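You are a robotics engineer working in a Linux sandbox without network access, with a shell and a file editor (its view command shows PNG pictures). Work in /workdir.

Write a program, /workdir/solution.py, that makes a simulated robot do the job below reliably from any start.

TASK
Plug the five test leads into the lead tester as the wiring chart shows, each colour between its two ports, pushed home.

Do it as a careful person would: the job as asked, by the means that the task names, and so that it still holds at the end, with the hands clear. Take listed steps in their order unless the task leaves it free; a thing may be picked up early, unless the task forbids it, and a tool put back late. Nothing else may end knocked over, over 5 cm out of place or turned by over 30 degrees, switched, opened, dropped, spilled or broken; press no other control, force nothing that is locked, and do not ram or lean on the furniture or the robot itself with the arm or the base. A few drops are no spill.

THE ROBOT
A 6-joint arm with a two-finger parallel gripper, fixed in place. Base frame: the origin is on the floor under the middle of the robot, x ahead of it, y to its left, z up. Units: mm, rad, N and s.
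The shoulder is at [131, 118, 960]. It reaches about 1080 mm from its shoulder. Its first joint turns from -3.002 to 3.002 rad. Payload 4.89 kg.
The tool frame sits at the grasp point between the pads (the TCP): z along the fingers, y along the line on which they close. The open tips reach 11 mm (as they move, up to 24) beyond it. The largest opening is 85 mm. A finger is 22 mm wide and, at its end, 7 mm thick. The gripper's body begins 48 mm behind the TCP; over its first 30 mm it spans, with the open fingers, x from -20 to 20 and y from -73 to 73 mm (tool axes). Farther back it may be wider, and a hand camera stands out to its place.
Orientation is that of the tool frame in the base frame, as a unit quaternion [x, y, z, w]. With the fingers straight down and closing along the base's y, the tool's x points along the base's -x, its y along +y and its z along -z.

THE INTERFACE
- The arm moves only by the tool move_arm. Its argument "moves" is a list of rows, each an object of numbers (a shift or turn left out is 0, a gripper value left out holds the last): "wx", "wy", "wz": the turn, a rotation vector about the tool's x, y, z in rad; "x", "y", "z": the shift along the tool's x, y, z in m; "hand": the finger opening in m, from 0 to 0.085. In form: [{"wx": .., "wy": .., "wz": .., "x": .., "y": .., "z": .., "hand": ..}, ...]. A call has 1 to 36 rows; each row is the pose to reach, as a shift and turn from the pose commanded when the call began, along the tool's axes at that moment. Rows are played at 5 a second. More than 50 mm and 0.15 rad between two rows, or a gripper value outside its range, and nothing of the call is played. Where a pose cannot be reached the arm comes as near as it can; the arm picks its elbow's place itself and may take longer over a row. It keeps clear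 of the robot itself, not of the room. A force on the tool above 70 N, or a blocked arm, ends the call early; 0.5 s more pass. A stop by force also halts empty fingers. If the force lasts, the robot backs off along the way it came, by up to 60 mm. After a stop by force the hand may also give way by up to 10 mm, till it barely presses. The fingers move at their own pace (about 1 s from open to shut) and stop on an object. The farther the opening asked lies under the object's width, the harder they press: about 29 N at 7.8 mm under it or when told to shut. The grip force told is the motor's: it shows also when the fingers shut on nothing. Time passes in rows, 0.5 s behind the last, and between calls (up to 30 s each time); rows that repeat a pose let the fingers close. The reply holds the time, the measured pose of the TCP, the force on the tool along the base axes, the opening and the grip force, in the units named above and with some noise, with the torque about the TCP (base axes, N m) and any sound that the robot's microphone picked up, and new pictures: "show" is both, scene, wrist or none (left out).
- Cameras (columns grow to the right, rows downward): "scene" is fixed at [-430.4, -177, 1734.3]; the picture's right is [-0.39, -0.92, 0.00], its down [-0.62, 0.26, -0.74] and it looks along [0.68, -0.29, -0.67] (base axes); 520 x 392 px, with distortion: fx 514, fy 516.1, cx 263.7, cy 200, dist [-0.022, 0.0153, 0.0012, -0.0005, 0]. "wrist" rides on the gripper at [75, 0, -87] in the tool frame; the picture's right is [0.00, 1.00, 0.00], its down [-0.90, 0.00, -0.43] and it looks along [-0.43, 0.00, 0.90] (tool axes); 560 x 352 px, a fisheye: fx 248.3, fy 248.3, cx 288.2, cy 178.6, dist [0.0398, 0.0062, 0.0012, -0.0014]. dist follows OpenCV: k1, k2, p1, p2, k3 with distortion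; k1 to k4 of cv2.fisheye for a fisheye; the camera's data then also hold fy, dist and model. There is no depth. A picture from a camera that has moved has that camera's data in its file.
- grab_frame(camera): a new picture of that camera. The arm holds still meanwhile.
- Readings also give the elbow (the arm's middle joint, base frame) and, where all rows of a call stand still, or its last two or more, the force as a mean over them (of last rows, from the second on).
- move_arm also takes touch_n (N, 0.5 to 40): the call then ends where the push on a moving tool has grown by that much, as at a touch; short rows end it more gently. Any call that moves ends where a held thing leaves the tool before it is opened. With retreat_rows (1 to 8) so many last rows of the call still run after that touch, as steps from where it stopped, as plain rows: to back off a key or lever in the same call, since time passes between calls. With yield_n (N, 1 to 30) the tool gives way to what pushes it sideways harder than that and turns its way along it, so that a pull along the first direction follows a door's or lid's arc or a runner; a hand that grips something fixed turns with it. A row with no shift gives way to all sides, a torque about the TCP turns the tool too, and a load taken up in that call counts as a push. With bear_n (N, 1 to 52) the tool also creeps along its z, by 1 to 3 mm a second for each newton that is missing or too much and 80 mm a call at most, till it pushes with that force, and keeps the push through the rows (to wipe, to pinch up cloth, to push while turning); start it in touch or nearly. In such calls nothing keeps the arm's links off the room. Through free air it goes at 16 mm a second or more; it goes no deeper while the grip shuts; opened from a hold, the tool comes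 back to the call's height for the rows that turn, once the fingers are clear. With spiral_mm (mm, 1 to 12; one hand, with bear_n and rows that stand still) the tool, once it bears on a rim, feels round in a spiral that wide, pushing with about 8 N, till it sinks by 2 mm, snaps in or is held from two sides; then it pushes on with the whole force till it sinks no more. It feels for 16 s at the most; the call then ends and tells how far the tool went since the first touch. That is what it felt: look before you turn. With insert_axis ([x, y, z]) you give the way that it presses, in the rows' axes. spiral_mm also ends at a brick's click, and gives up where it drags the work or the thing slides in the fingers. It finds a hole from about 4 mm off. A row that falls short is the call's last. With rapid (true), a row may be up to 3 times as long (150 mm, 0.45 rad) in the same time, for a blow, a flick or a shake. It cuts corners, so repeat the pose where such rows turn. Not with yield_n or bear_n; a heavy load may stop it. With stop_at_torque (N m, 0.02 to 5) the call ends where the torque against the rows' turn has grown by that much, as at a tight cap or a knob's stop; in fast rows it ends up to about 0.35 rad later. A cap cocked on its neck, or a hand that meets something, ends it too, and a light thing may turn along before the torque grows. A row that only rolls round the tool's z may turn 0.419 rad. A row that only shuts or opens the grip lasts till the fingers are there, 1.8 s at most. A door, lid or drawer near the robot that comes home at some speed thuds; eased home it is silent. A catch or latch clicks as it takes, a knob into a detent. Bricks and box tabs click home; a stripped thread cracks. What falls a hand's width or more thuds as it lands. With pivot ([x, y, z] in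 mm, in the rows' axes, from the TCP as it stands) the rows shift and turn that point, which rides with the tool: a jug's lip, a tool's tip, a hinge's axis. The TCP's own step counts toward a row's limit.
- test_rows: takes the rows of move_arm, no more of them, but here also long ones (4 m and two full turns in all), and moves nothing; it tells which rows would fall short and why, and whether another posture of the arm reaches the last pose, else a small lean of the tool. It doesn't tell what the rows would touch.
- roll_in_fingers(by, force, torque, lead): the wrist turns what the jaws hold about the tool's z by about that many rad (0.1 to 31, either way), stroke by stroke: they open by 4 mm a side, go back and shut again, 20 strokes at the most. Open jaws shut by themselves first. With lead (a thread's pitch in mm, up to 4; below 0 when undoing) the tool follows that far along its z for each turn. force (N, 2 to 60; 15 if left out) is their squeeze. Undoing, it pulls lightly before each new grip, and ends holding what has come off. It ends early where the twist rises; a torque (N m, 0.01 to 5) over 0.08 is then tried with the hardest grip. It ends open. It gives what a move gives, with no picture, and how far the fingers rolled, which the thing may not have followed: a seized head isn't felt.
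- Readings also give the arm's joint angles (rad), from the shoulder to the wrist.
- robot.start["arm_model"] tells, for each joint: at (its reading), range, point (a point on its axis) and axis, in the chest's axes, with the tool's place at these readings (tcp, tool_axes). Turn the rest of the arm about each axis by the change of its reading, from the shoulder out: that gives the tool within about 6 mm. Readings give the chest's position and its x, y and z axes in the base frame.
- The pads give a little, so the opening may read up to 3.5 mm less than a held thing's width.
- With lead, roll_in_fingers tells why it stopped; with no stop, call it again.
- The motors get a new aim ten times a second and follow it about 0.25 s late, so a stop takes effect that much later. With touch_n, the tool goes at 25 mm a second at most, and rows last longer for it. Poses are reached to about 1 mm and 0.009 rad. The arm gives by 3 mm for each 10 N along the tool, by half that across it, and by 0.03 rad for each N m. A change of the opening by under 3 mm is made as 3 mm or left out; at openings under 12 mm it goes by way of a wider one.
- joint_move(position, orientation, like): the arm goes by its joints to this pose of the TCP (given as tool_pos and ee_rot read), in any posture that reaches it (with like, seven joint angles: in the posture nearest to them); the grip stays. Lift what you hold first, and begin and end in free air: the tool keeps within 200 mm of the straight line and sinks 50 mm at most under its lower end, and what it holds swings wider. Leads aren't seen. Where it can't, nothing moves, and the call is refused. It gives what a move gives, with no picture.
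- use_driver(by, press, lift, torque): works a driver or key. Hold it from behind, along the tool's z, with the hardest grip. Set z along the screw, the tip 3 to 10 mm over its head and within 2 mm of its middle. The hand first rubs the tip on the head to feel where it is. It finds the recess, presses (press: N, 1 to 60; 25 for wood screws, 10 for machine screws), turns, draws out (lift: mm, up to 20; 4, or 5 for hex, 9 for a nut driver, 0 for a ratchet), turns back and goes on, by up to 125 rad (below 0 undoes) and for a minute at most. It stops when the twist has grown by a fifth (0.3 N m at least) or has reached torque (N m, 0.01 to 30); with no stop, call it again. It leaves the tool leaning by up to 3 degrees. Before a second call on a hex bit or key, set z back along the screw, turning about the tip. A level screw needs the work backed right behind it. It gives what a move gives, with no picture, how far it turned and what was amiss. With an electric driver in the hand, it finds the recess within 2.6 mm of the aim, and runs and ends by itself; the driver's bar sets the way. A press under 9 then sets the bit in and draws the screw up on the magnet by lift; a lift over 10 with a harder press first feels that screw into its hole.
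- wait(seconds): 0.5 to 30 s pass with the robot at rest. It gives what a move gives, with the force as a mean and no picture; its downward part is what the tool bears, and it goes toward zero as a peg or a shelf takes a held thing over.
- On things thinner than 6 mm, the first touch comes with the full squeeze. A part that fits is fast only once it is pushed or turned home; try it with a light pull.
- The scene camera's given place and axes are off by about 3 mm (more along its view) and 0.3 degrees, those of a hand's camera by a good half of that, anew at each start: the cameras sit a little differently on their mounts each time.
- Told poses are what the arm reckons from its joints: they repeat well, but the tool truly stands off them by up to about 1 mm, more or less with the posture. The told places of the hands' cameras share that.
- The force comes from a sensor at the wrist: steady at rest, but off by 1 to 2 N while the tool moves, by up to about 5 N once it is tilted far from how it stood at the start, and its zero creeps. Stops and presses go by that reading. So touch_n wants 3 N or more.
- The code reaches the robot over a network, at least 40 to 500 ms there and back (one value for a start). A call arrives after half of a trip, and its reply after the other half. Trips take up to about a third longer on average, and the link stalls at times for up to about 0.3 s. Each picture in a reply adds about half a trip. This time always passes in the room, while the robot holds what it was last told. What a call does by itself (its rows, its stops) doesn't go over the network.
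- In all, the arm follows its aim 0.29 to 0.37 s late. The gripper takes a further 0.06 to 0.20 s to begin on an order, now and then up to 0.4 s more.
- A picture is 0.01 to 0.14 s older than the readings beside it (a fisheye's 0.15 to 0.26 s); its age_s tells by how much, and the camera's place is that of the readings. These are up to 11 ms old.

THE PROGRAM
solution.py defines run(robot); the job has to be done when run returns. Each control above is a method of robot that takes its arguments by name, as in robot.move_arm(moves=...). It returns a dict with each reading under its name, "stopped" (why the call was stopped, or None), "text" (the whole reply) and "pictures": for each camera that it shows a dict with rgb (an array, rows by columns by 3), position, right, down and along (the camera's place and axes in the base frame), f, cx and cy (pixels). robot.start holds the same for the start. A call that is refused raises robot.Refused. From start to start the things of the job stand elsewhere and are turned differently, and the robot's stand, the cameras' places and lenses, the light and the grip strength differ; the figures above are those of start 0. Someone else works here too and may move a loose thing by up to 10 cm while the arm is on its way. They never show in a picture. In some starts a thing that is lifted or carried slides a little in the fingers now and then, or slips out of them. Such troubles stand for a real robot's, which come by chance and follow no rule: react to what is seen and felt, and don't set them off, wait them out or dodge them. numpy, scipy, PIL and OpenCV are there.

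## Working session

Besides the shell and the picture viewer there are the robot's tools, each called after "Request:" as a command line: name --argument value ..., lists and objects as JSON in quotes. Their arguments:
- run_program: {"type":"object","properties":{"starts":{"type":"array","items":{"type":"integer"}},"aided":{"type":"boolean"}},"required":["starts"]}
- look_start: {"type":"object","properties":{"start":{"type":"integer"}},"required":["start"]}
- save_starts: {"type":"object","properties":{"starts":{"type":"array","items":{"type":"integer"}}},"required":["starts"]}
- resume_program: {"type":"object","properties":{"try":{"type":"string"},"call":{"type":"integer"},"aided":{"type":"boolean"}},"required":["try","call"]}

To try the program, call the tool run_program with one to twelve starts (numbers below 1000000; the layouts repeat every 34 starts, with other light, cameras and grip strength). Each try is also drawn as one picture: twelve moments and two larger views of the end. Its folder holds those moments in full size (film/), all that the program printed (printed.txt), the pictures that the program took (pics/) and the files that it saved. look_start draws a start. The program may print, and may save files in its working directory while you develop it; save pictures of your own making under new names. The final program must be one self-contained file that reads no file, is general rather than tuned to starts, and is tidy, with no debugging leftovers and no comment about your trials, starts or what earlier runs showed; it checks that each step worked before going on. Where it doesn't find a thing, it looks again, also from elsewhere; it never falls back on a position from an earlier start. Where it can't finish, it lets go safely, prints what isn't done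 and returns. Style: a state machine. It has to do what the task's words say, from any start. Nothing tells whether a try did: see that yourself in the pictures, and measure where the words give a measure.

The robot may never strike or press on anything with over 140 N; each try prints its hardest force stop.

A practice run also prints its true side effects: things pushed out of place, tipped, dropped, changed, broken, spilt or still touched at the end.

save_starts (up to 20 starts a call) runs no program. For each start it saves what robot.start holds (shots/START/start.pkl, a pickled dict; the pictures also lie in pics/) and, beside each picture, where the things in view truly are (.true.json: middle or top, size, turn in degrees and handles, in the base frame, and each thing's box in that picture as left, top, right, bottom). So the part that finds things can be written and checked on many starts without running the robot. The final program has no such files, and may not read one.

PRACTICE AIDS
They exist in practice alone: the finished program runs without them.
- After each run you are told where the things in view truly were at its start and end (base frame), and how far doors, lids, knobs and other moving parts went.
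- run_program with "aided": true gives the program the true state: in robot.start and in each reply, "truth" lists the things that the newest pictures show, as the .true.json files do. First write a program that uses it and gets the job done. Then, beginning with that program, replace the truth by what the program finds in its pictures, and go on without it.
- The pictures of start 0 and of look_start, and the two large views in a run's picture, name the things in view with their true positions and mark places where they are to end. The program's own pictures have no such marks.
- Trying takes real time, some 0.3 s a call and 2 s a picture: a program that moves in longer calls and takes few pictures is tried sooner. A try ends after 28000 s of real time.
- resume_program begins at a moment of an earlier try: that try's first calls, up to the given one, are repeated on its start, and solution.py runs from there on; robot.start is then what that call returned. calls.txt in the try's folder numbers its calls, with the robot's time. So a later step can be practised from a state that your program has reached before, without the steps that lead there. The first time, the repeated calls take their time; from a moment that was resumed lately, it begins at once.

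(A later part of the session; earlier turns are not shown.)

View /workdir/tmp/m0.png

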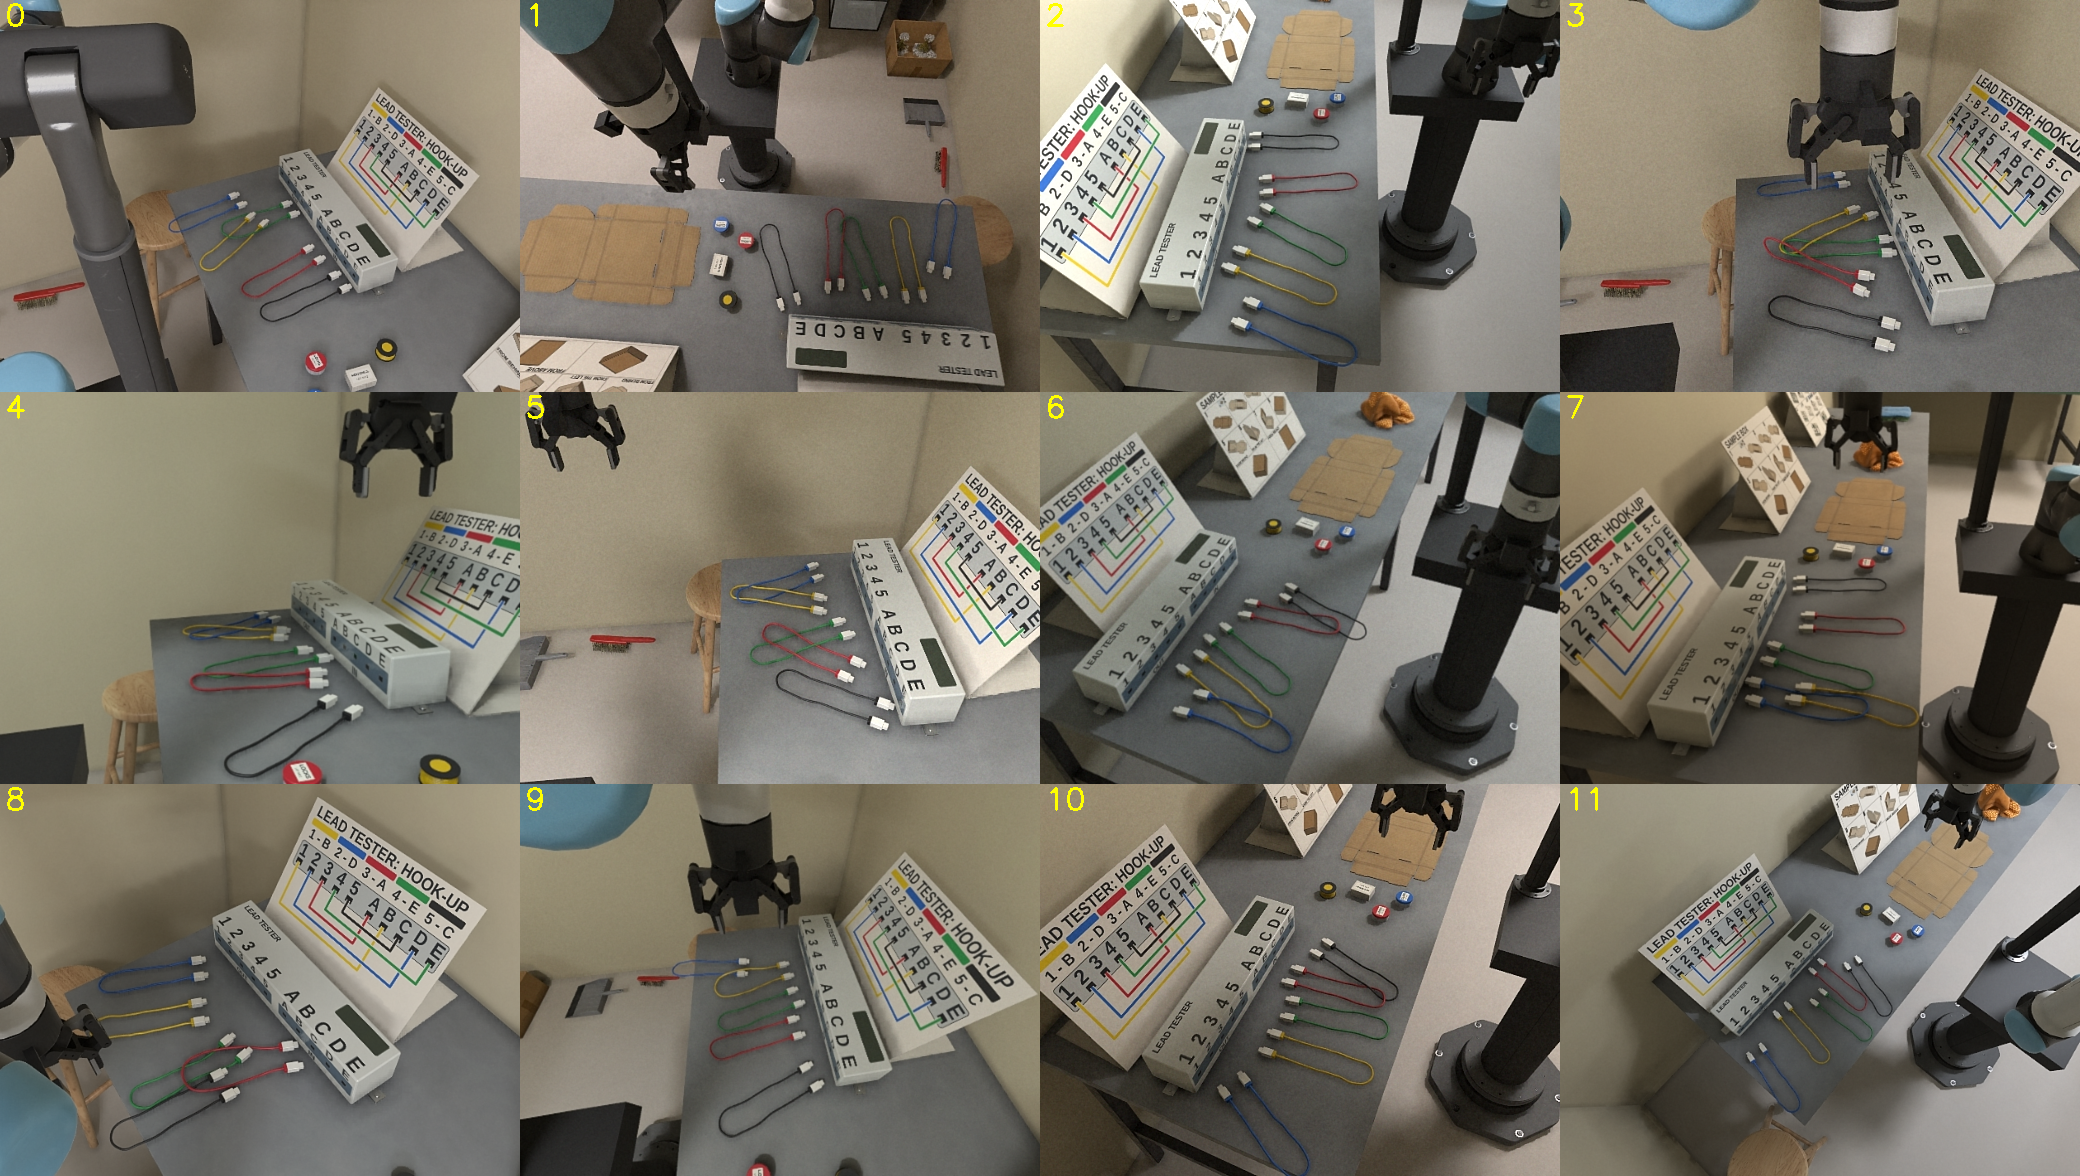

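View /workdir/tmp/m1.png

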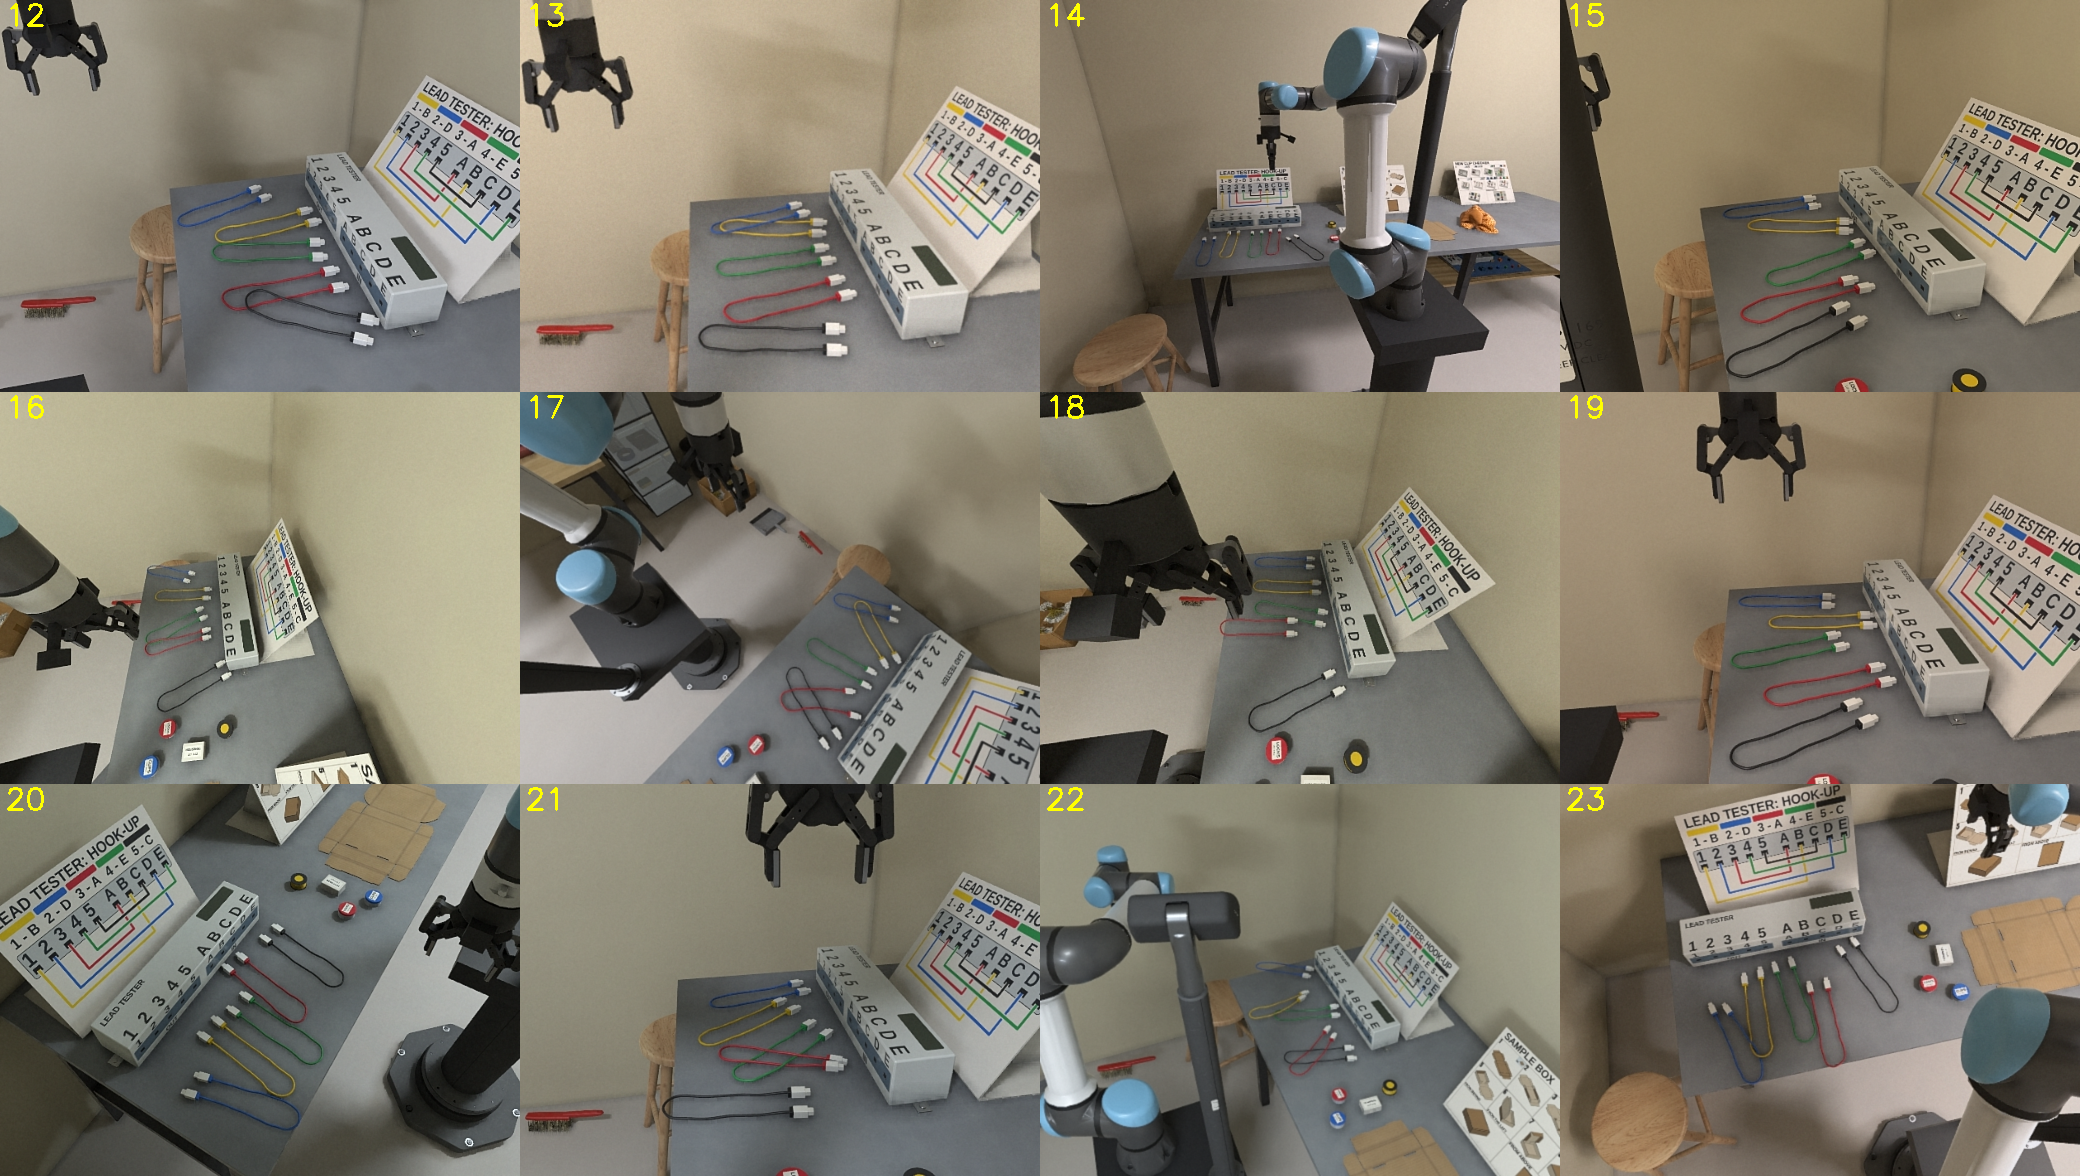

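View /workdir/tmp/m2.png

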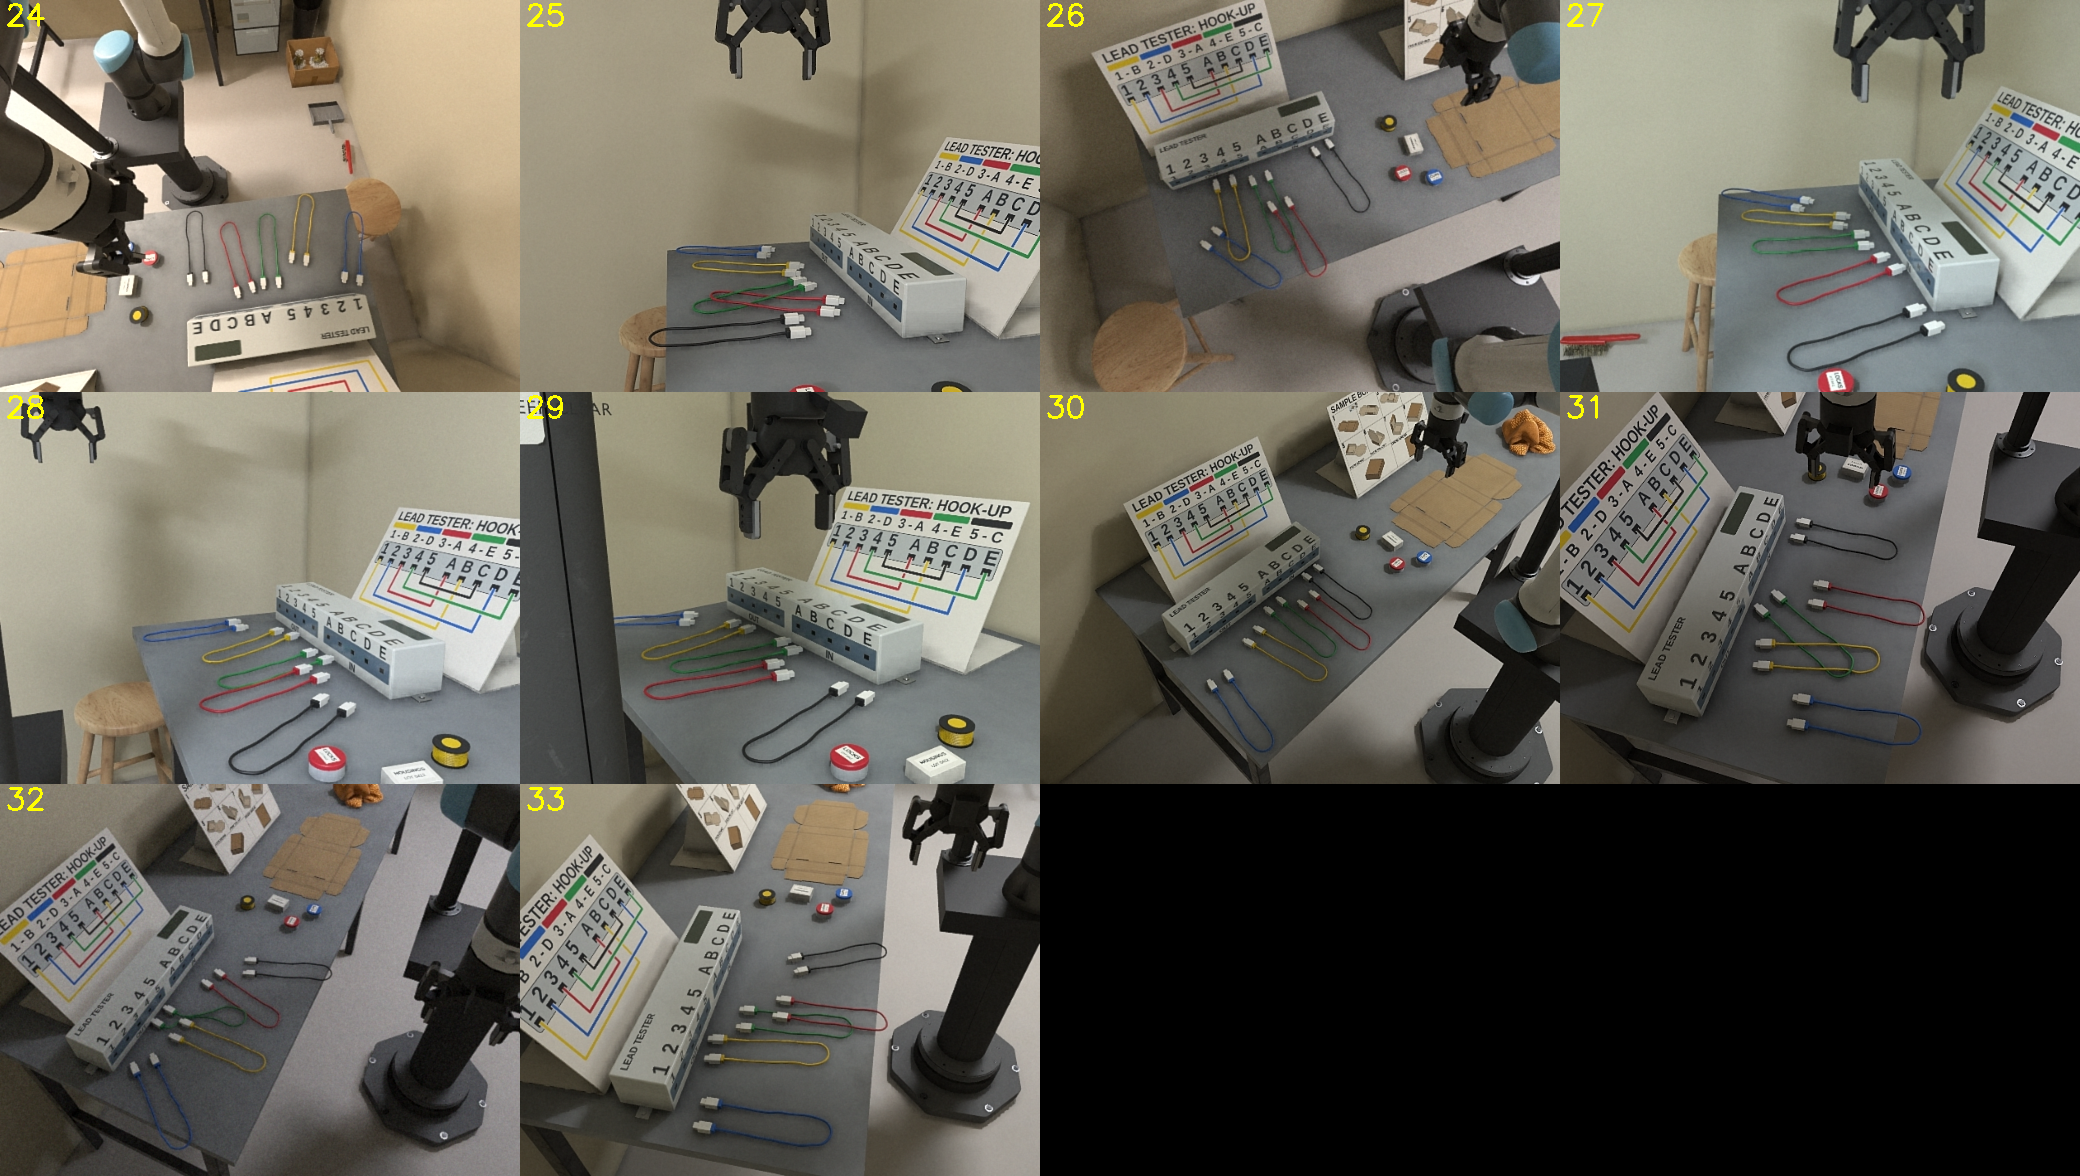

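```bash
cd /workdir; python3 - <<'E'
import json,glob
names={}
for f in glob.glob('shots/*/pics/*.true.json'):
    for t in json.load(open(f))['things']:
        if 'lead' not in t['name'] or 'tester' in t['name']:
            names.setdefault(t['name'],[]).append((f,t))
for n,v in names.items(): print(n,len(v),v[0])
for t in json.load(open('shots/3/pics/000_scene.true.json'))['things']: print(t)
E
cat > solution.py <<'E'
import numpy as np, pickle
from scipy.spatial.transform import Rotation as Rot

def tool_R(yaw, pitch=0.0):
    # tool x horizontal at heading yaw, z down, then pitched about tool y
    x=np.array([np.cos(yaw),np.sin(yaw),0]); z=np.array([0,0,-1.0]); y=np.cross(z,x)
    return np.column_stack([x,y,z])@Rot.from_rotvec([0,pitch,0]).as_matrix()

class Arm:
    def __init__(s,robot):
        s.r=robot; s.last=robot.start; s.sync(); s.n=0
    def sync(s):
        s.p=np.array(s.last['tool_pos'],float); s.R=Rot.from_quat(s.last['ee_rot']).as_matrix()
    def go(s,p,R=None,hand=None,show=None,step=45,**kw):
        s.sync()
        R=s.R if R is None else R
        d=s.R.T@(np.array(p,float)-s.p); w=Rot.from_matrix(s.R.T@R).as_rotvec()
        n=int(max(1,np.ceil(np.linalg.norm(d)/step),np.ceil(np.linalg.norm(w)/0.14)))
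        rows=[]
        for i in list(range(1,n+1))+[n]:
            a=i/n
            row=dict(x=d[0]*a/1e3,y=d[1]*a/1e3,z=d[2]*a/1e3,wx=w[0]*a,wy=w[1]*a,wz=w[2]*a)
            if hand is not None: row['hand']=hand/1e3
            rows.append(row)
        if show: kw['show']=show
        s.last=s.r.move_arm(moves=rows,**kw)
        print('GO',np.round(p,1),s.last['text'].replace('\n',' | '))
        if show:
            pickle.dump(s.last,open(f'r{s.n}.pkl','wb')); s.n+=1
        return s.last

def run(robot):
    a=Arm(robot)
    print(robot.start.get('truth'))
    a.go([430,-500,1080],tool_R(np.pi/2),show='both')
    a.go([430,-620,1000],tool_R(np.pi/2),show='both')
    print(a.last.get('truth'))
    a.go([430,-660,900],tool_R(np.pi/2),show='wrist')
    a.go([495,-655,800],tool_R(np.pi/2),show='wrist')
    a.go([495,-655,770],tool_R(np.pi/2),show='wrist',hand=30)
    a.go([400,-680,790],tool_R(np.pi/2),show='both',hand=85)
    a.go([400,-640,790],tool_R(np.pi/2,-0.5),show='both',hand=85)
    print(a.last.get('truth'))
E
```

```text
red lock tub 26 ('shots/3/pics/000_wrist.true.json', {'name': 'red lock tub', 'centre': [10.0, -452.0, 751.0], 'size': [44.0, 44.0, 22.0], 'yaw': 180.0, 'tilt': 0, 'foot_top_z': [740.0, 762.0], 'box': [292, 38, 320, 67]})
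wire spool 4 ('shots/23/pics/000_wrist.true.json', {'name': 'wire spool', 'centre': [-20.0, -707.0, 751.0], 'size': [44.0, 44.0, 22.0], 'yaw': 0.0, 'tilt': 0, 'foot_top_z': [740.0, 762.0], 'box': [313, 148, 341, 179]})
housing carton 4 ('shots/26/pics/000_wrist.true.json', {'name': 'housing carton', 'centre': [-5.0, -572.0, 751.0], 'size': [54.0, 38.0, 22.0], 'yaw': -96.0, 'tilt': 0, 'foot_top_z': [740.0, 762.0], 'box': [253, 83, 287, 109]})
wiring chart 2 ('shots/9/pics/000_wrist.true.json', {'name': 'wiring chart', 'centre': [384.0, -836.0, 873.0], 'size': [420.0, 193.0, 265.0], 'yaw': -179.0, 'tilt': 0, 'foot_top_z': [740.0, 1005.0], 'box': [6, -24, 178, 360]})
blue clip tub 4 ('shots/30/pics/000_wrist.true.json', {'name': 'blue clip tub', 'centre': [35.0, -412.0, 751.0], 'size': [44.0, 44.0, 22.0], 'yaw': 180.0, 'tilt': 0, 'foot_top_z': [740.0, 762.0], 'box': [308, 117, 337, 147]})
{'name': 'yellow test lead', 'centre': [420.0, -479.0, 744.0], 'corners': [[392.0, -396.0, 742.0], [360.0, -413.0, 743.0], [451.0, -589.0, 746.0], [480.0, -553.0, 746.0]], 'top_z': 746.0, 'box': [219, 211, 304, 254]}
{'name': 'yellow lead plug', 'centre': [485.0, -568.0, 746.0], 'size': [15.0, 12.0, 37.0], 'yaw': -160.0, 'tilt': 90, 'foot_top_z': [740.0, 752.0], 'box': [284, 205, 301, 215]}
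{'name': 'yellow lead plug', 'centre': [457.0, -604.0, 746.0], 'size': [15.0, 12.0, 37.0], 'yaw': -159.0, 'tilt': 90, 'foot_top_z': [740.0, 752.0], 'box': [303, 211, 319, 221]}
{'name': 'blue test lead', 'centre': [609.0, -445.0, 743.0], 'corners': [[617.0, -361.0, 742.0], [586.0, -361.0, 742.0], [594.0, -550.0, 746.0], [640.0, -546.0, 746.0]], 'top_z': 746.0, 'box': [197, 175, 276, 196]}
{'name': 'blue lead plug', 'centre': [641.0, -563.0, 746.0], 'size': [15.0, 12.0, 37.0], 'yaw': -176.0, 'tilt': 90, 'foot_top_z': [740.0, 752.0], 'box': [271, 171, 286, 178]}
{'name': 'blue lead plug', 'centre': [595.0, -566.0, 746.0], 'size': [15.0, 12.0, 37.0], 'yaw': -176.0, 'tilt': 90, 'foot_top_z': [740.0, 752.0], 'box': [275, 180, 291, 188]}
{'name': 'red test lead', 'centre': [316.0, -441.0, 757.0], 'corners': [[365.0, -364.0, 772.0], [245.0, -519.0, 747.0], [277.0, -533.0, 747.0], [365.0, -364.0, 772.0]], 'top_z': 790.0, 'box': [203, 237, 295, 287]}
{'name': 'red lead plug', 'centre': [271.0, -548.0, 747.0], 'size': [15.0, 12.0, 37.0], 'yaw': 41.0, 'tilt': 90, 'foot_top_z': [740.0, 755.0], 'box': [295, 270, 315, 281]}
{'name': 'red lead plug', 'centre': [234.0, -531.0, 747.0], 'size': [15.0, 12.0, 37.0], 'yaw': -121.0, 'tilt': 90, 'foot_top_z': [740.0, 755.0], 'box': [290, 282, 310, 297]}
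{'name': 'green test lead', 'centre': [365.0, -492.0, 743.0], 'corners': [[357.0, -409.0, 746.0], [332.0, -592.0, 746.0], [372.0, -597.0, 746.0], [398.0, -412.0, 744.0]], 'top_z': 746.0, 'box': [222, 239, 318, 257]}
{'name': 'green lead plug', 'centre': [372.0, -613.0, 746.0], 'size': [15.0, 12.0, 37.0], 'yaw': 179.0, 'tilt': 90, 'foot_top_z': [740.0, 752.0], 'box': [315, 234, 334, 244]}
{'name': 'green lead plug', 'centre': [330.0, -608.0, 746.0], 'size': [15.0, 12.0, 37.0], 'yaw': 173.0, 'tilt': 90, 'foot_top_z': [740.0, 752.0], 'box': [318, 248, 337, 257]}
{'name': 'black test lead', 'centre': [189.0, -447.0, 743.0], 'corners': [[209.0, -366.0, 742.0], [121.0, -528.0, 746.0], [161.0, -549.0, 746.0], [246.0, -382.0, 742.0]], 'top_z': 746.0, 'box': [207, 295, 318, 343]}
{'name': 'black lead plug', 'centre': [154.0, -564.0, 746.0], 'size': [15.0, 12.0, 37.0], 'yaw': 153.0, 'tilt': 90, 'foot_top_z': [740.0, 752.0], 'box': [317, 315, 341, 330]}
{'name': 'black lead plug', 'centre': [113.0, -542.0, 746.0], 'size': [15.0, 12.0, 37.0], 'yaw': 153.0, 'tilt': 90, 'foot_top_z': [740.0, 752.0], 'box': [311, 337, 336, 352]}
{'name': 'red lock tub', 'centre': [10.0, -452.0, 751.0], 'size': [44.0, 44.0, 22.0], 'yaw': 180.0, 'tilt': 0, 'foot_top_z': [740.0, 762.0], 'box': [264, 392, 294, 402]}
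```

Request:
run_program --starts '[0]' --aided true

```text
start 0: the program ran to its end; ended at 16 s after 7 calls; force stops 0; side effects: none; picture: runs/004_start0/film.png
truly, at the start (base frame, mm): yellow test lead middle [453.0, -448.0, 743.0]; yellow lead plug middle [531.0, -541.0, 746.0], turned -151.0 degrees; yellow lead plug middle [491.0, -563.0, 746.0], turned -151.0 degrees; blue test lead middle [591.0, -413.0, 743.0]; blue lead plug middle [632.0, -527.0, 746.0], turned -171.0 degrees; blue lead plug middle [586.0, -534.0, 746.0], turned -171.0 degrees; red test lead middle [315.0, -522.0, 743.0]; red lead plug middle [363.0, -634.0, 746.0], turned -168.0 degrees; red lead plug middle [318.0, -644.0, 746.0], turned -168.0 degrees; green test lead middle [510.0, -537.0, 745.0]; green lead plug middle [541.0, -653.0, 746.0], turned -177.0 degrees; green lead plug middle [495.0, -655.0, 746.0], turned -177.0 degrees; black test lead middle [226.0, -538.0, 743.0]; black lead plug middle [259.0, -655.0, 746.0], turned -175.0 degrees; black lead plug middle [213.0, -659.0, 746.0], turned -175.0 degrees
truly, at the end (base frame, mm): yellow test lead middle [453.0, -448.0, 743.0]; yellow lead plug middle [531.0, -541.0, 746.0], turned -151.0 degrees; yellow lead plug middle [491.0, -563.0, 746.0], turned -151.0 degrees; blue test lead middle [591.0, -413.0, 743.0]; red test lead middle [315.0, -522.0, 743.0]; red lead plug middle [363.0, -634.0, 746.0], turned -168.0 degrees; red lead plug middle [318.0, -644.0, 746.0], turned -168.0 degrees; green test lead middle [509.0, -537.0, 745.0]; green lead plug middle [541.0, -653.0, 746.0], turned -177.0 degrees; green lead plug middle [488.0, -657.0, 746.0], turned 180.0 degrees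; black test lead middle [226.0, -538.0, 743.0]; black lead plug middle [259.0, -655.0, 746.0], turned -175.0 degrees; black lead plug middle [213.0, -659.0, 746.0], turned -175.0 degrees; wiring chart middle [416.0, -913.0, 873.0], turned 180.0 degrees; wire spool middle [30.0, -657.0, 751.0], turned 0.0 degrees; red lock tub middle [60.0, -502.0, 751.0], turned 180.0 degrees
 -448.0, 743.0], 'corners': [[426.0, -363.0, 742.0], [397.0, -376.0, 742.0], [483.0, -549.0, 746.0], [523.0, -527.0, 746.0]], 'top_z': 746.0}, {'name': 'yellow lead plug', 'centre': [531.0, -541.0, 746.0], 'size': [15.0, 12.0, 37.0], 'yaw': -151.0, 'tilt': 90, 'foot_top_z': [740.0, 752.0]}, {'name': 'yellow lead plug', 'centre': [491.0, -563.0, 746.0], 'size': [15.0, 12.0, 37.0], 'yaw': -151.0, 'tilt': 90, 'foot_top_z': [740.0, 752.0]}, {'name': 'blue test lead', 'centre': [591.0, -413.0, 743.0], 'corners': [[596.0, -330.0, 742.0], [561.0, -331.0, 742.0], [584.0, -518.0, 746.0], [629.0, -511.0, 746.0]], 'top_z': 746.0}, {'name': 'red test lead', 'centre': [315.0, -522.0, 743.0], 'corners': [[314.0, -433.0, 742.0], [279.0, -446.0, 742.0], [315.0, -628.0, 746.0], [360.0, -618.0, 746.0]], 'top_z': 746.0}, {'name': 'red lead plug', 'centre': [363.0, -634.0, 746.0], 'size': [15.0, 12.0, 37.0], 'yaw': -168.0, 'tilt': 90, 'foot_top_z': [740.0, 752.0]}, {'name': 'red lead plug', 'centre': [318.0, -644.0, 746.0], 'size': [15.0, 12.0, 37.0], 'yaw': -168.0, 'tilt': 90, 'foot_top_z': [740.0, 752.0]}, {'name': 'green test lead', 'centre': [509.0, -537.0, 745.0], 'corners': [[535.0, -462.0, 742.0], [480.0, -463.0, 747.0], [488.0, -640.0, 746.0], [540.0, -637.0, 746.0]], 'top_z': 748.0}, {'name': 'green lead plug', 'centre': [541.0, -653.0, 746.0], 'size': [15.0, 12.0, 37.0], 'yaw': -177.0, 'tilt': 90, 'foot_top_z':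 [740.0, 752.0]}, {'name': 'green lead plug', 'centre': [488.0, -657.0, 746.0], 'size': [15.0, 12.0, 37.0], 'yaw': 180.0, 'tilt': 90, 'foot_top_z': [740.0, 752.0]}, {'name': 'black test lead', 'centre': [226.0, -538.0, 743.0], 'corners': [[240.0, -452.0, 742.0], [200.0, -458.0, 742.0], [212.0, -642.0, 746.0], [258.0, -638.0, 746.0]], 'top_z': 746.0}, {'name': 'black lead plug', 'centre': [259.0, -655.0, 746.0], 'size': [15.0, 12.0, 37.0], 'yaw': -175.0, 'tilt': 90, 'foot_top_z': [740.0, 752.0]}, {'name': 'black lead plug', 'centre': [213.0, -659.0, 746.0], 'size': [15.0, 12.0, 37.0], 'yaw': -175.0, 'tilt': 90, 'foot_top_z': [740.0, 752.0]}, {'name': 'wiring chart', 'centre': [416.0, -913.0, 873.0], 'size': [420.0, 193.0, 265.0], 'yaw': 180.0, 'tilt': 0, 'foot_top_z': [740.0, 1005.0]}, {'name': 'wire spool', 'centre': [30.0, -657.0, 751.0], 'size': [44.0, 44.0, 22.0], 'yaw': 0.0, 'tilt': 0, 'foot_top_z': [740.0, 762.0]}, {'name': 'red lock tub', 'centre': [60.0, -502.0, 751.0], 'size': [44.0, 44.0, 22.0], 'yaw': 180.0, 'tilt': 0, 'foot_top_z': [740.0, 762.0]}]
```

```bash
cd /workdir; ls runs/004_start0 runs/004_start0/*/; grep GO runs/004_start0/printed.txt; cat runs/004_start0/calls.txt | cut -c1-200; python3 - <<'E'
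import cv2,glob,numpy as np
fs=sorted(glob.glob('/workdir/runs/004_start0/pics/*wrist.png'))[1:]
ims=[cv2.resize(cv2.imread(f),None,fx=1.8,fy=1.8,interpolation=cv2.INTER_CUBIC) for f in fs]
print(fs)
cv2.imwrite('/workdir/tmp/a.png',np.vstack([np.hstack(ims[0:2]),np.hstack(ims[2:4])]))
cv2.imwrite('/workdir/tmp/b.png',np.vstack([np.hstack(ims[3:5]),np.hstack(ims[-2:])]))
E
```

```text
runs/004_start0:
calls.txt
film
film.png
pics
printed.txt
r0.pkl
r1.pkl
r2.pkl
r3.pkl
r4.pkl
r5.pkl
r6.pkl
solution.py

runs/004_start0/film/:
00_0s.png
01_3s.png
02_3s.png
03_6s.png
04_6s.png
05_11s.png
06_11s.png
07_13s.png
08_13s.png
09_15s.png
10_15s.png
11_16s.png

runs/004_start0/pics/:
000_scene.json
000_scene.png
000_wrist.json
000_wrist.png
001_scene.json
001_scene.png
001_wrist.json
001_wrist.png
002_scene.json
002_scene.png
002_wrist.json
002_wrist.png
003_wrist.json
003_wrist.png
004_wrist.json
004_wrist.png
005_wrist.json
005_wrist.png
007_scene.json
007_scene.png
007_wrist.json
007_wrist.png
008_scene.json
008_scene.png
008_wrist.json
008_wrist.png
GO [ 430 -500 1080] t: 3.4 | tool_pos: [429.5, -500.0, 1080.1] | ee_rot: [0.708, 0.706, 0.001, 0.001] | force: [0.8, 0.1, -0.6] | torque: [-0.01, 0.13, 0.0] | gripper_width: 85.3 | gripper_force: 0.2 | joint angles: [-1.152, 0.281, 0.0, 1.408, 1.689, 1.569, 0.421] | elbow: [114.0, -105.0, 1368.1] | joints allow a turn about the tool's z of: [2.618, -3.491] | chest position: [0.1, -0.1, 959.9] | chest axes: [[1.0, -0.0001, 0.0], [0.0001, 1.0, 0.0], [0.0, 0.0, 1.0]]
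GO [ 430 -620 1000] t: 5.5 | tool_pos: [430.1, -620.4, 999.7] | ee_rot: [0.707, 0.707, 0.0, 0.0] | force: [0.3, -0.5, -0.9] | torque: [0.07, 0.07, 0.01] | gripper_width: 85.3 | gripper_force: 0.1 | joint angles: [-1.22, 0.559, 0.0, 1.213, 1.773, 1.569, 0.353] | elbow: [144.1, -209.0, 1319.9] | joints allow a turn about the tool's z of: [2.618, -3.316] | chest position: [0.1, -0.1, 959.9] | chest axes: [[1.0, -0.0001, 0.0], [0.0001, 1.0, 0.0], [0.0, 0.0, 1.0]]
GO [ 430 -660  900] t: 7.5 | tool_pos: [430.4, -659.9, 900.0] | ee_rot: [0.707, 0.707, 0.0, 0.0] | force: [0.1, -0.1, -0.4] | torque: [-0.01, 0.01, 0.01] | gripper_width: 85.3 | gripper_force: 0.1 | joint angles: [-1.237, 0.714, 0.0, 1.22, 1.934, 1.571, 0.333] | elbow: [158.2, -260.1, 1281.0] | joints allow a turn about the tool's z of: [2.618, -3.316] | chest position: [0.1, -0.1, 959.9] | chest axes: [[1.0, 0.0, 0.0], [0.0, 1.0, 0.0], [0.0, 0.0, 1.0]]
GO [ 495 -655  800] t: 9.3 | tool_pos: [494.4, -654.5, 800.2] | ee_rot: [0.707, 0.707, 0.0, 0.0] | force: [-0.6, -0.7, -0.7] | torque: [0.09, -0.09, 0.02] | gripper_width: 85.3 | gripper_force: 0.2 | joint angles: [-1.157, 0.887, 0.0, 1.18, 2.066, 1.571, 0.414] | elbow: [199.1, -299.0, 1229.0] | joints allow a turn about the tool's z of: [2.618, -3.316] | chest position: [0.1, -0.1, 959.9] | chest axes: [[1.0, 0.0001, 0.0], [-0.0001, 1.0, 0.0], [0.0, 0.0, 1.0]]
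GO [ 495 -655  770] t: 11.4 | tool_pos: [495.1, -654.8, 770.5] | ee_rot: [0.707, 0.707, 0.001, 0.0] | force: [0.8, -0.3, 0.1] | torque: [0.05, 0.11, 0.0] | gripper_width: 30.0 | gripper_force: 0.1 | joint angles: [-1.157, 0.927, 0.0, 1.189, 2.112, 1.569, 0.415] | elbow: [202.9, -308.1, 1215.0] | joints allow a turn about the tool's z of: [2.618, -3.316] | chest position: [0.1, -0.1, 959.9] | chest axes: [[1.0, 0.0, 0.0], [0.0, 1.0, 0.0], [0.0, 0.0, 1.0]]
GO [ 400 -680  790] t: 13.3 | tool_pos: [407.7, -668.7, 787.1] | ee_rot: [0.707, 0.707, -0.016, 0.006] | force: [20.3, 36.1, -1.0] | torque: [-1.46, 0.77, -0.27] | gripper_width: 83.2 | gripper_force: 0.0 | joint angles: [-1.264, 0.829, 0.0, 1.34, 2.194, 1.593, 0.305] | elbow: [160.8, -297.2, 1247.0] | joints allow a turn about the tool's z of: [2.618, -3.316] | chest position: [0.4, 0.6, 959.7] | chest axes: [[1.0, 0.0, -0.0005], [0.0, 1.0, -0.0008], [0.0005, 0.0008, 1.0]]
GO [ 400 -640  790] t: 15.5 | tool_pos: [391.7, -652.5, 793.5] | ee_rot: [0.688, 0.687, -0.163, 0.167] | force: [1.8, 0.4, -0.3] | torque: [-0.04, 0.22, -0.15] | gripper_width: 85.3 | gripper_force: 0.1 | joint angles: [-1.236, 0.744, 0.0, 1.73, 2.923, 1.714, 0.302] | elbow: [161.0, -269.1, 1272.9] | joints allow a turn about the tool's z of: [2.618, -3.316] | chest position: [-0.0, -0.1, 959.9] | chest axes: [[1.0, 0.0, 0.0], [0.0, 1.0, 0.0], [0.0, 0.0, 1.0]]
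1 3.4 s move_arm
2 5.5 s move_arm
3 7.5 s move_arm
4 9.3 s move_arm
5 11.4 s move_arm
6 13.3 s move_arm
7 15.5 s move_arm
['/workdir/runs/004_start0/pics/001_wrist.png', '/workdir/runs/004_start0/pics/002_wrist.png', '/workdir/runs/004_start0/pics/003_wrist.png', '/workdir/runs/004_start0/pics/004_wrist.png', '/workdir/runs/004_start0/pics/005_wrist.png', '/workdir/runs/004_start0/pics/007_wrist.png', '/workdir/runs/004_start0/pics/008_wrist.png']
```

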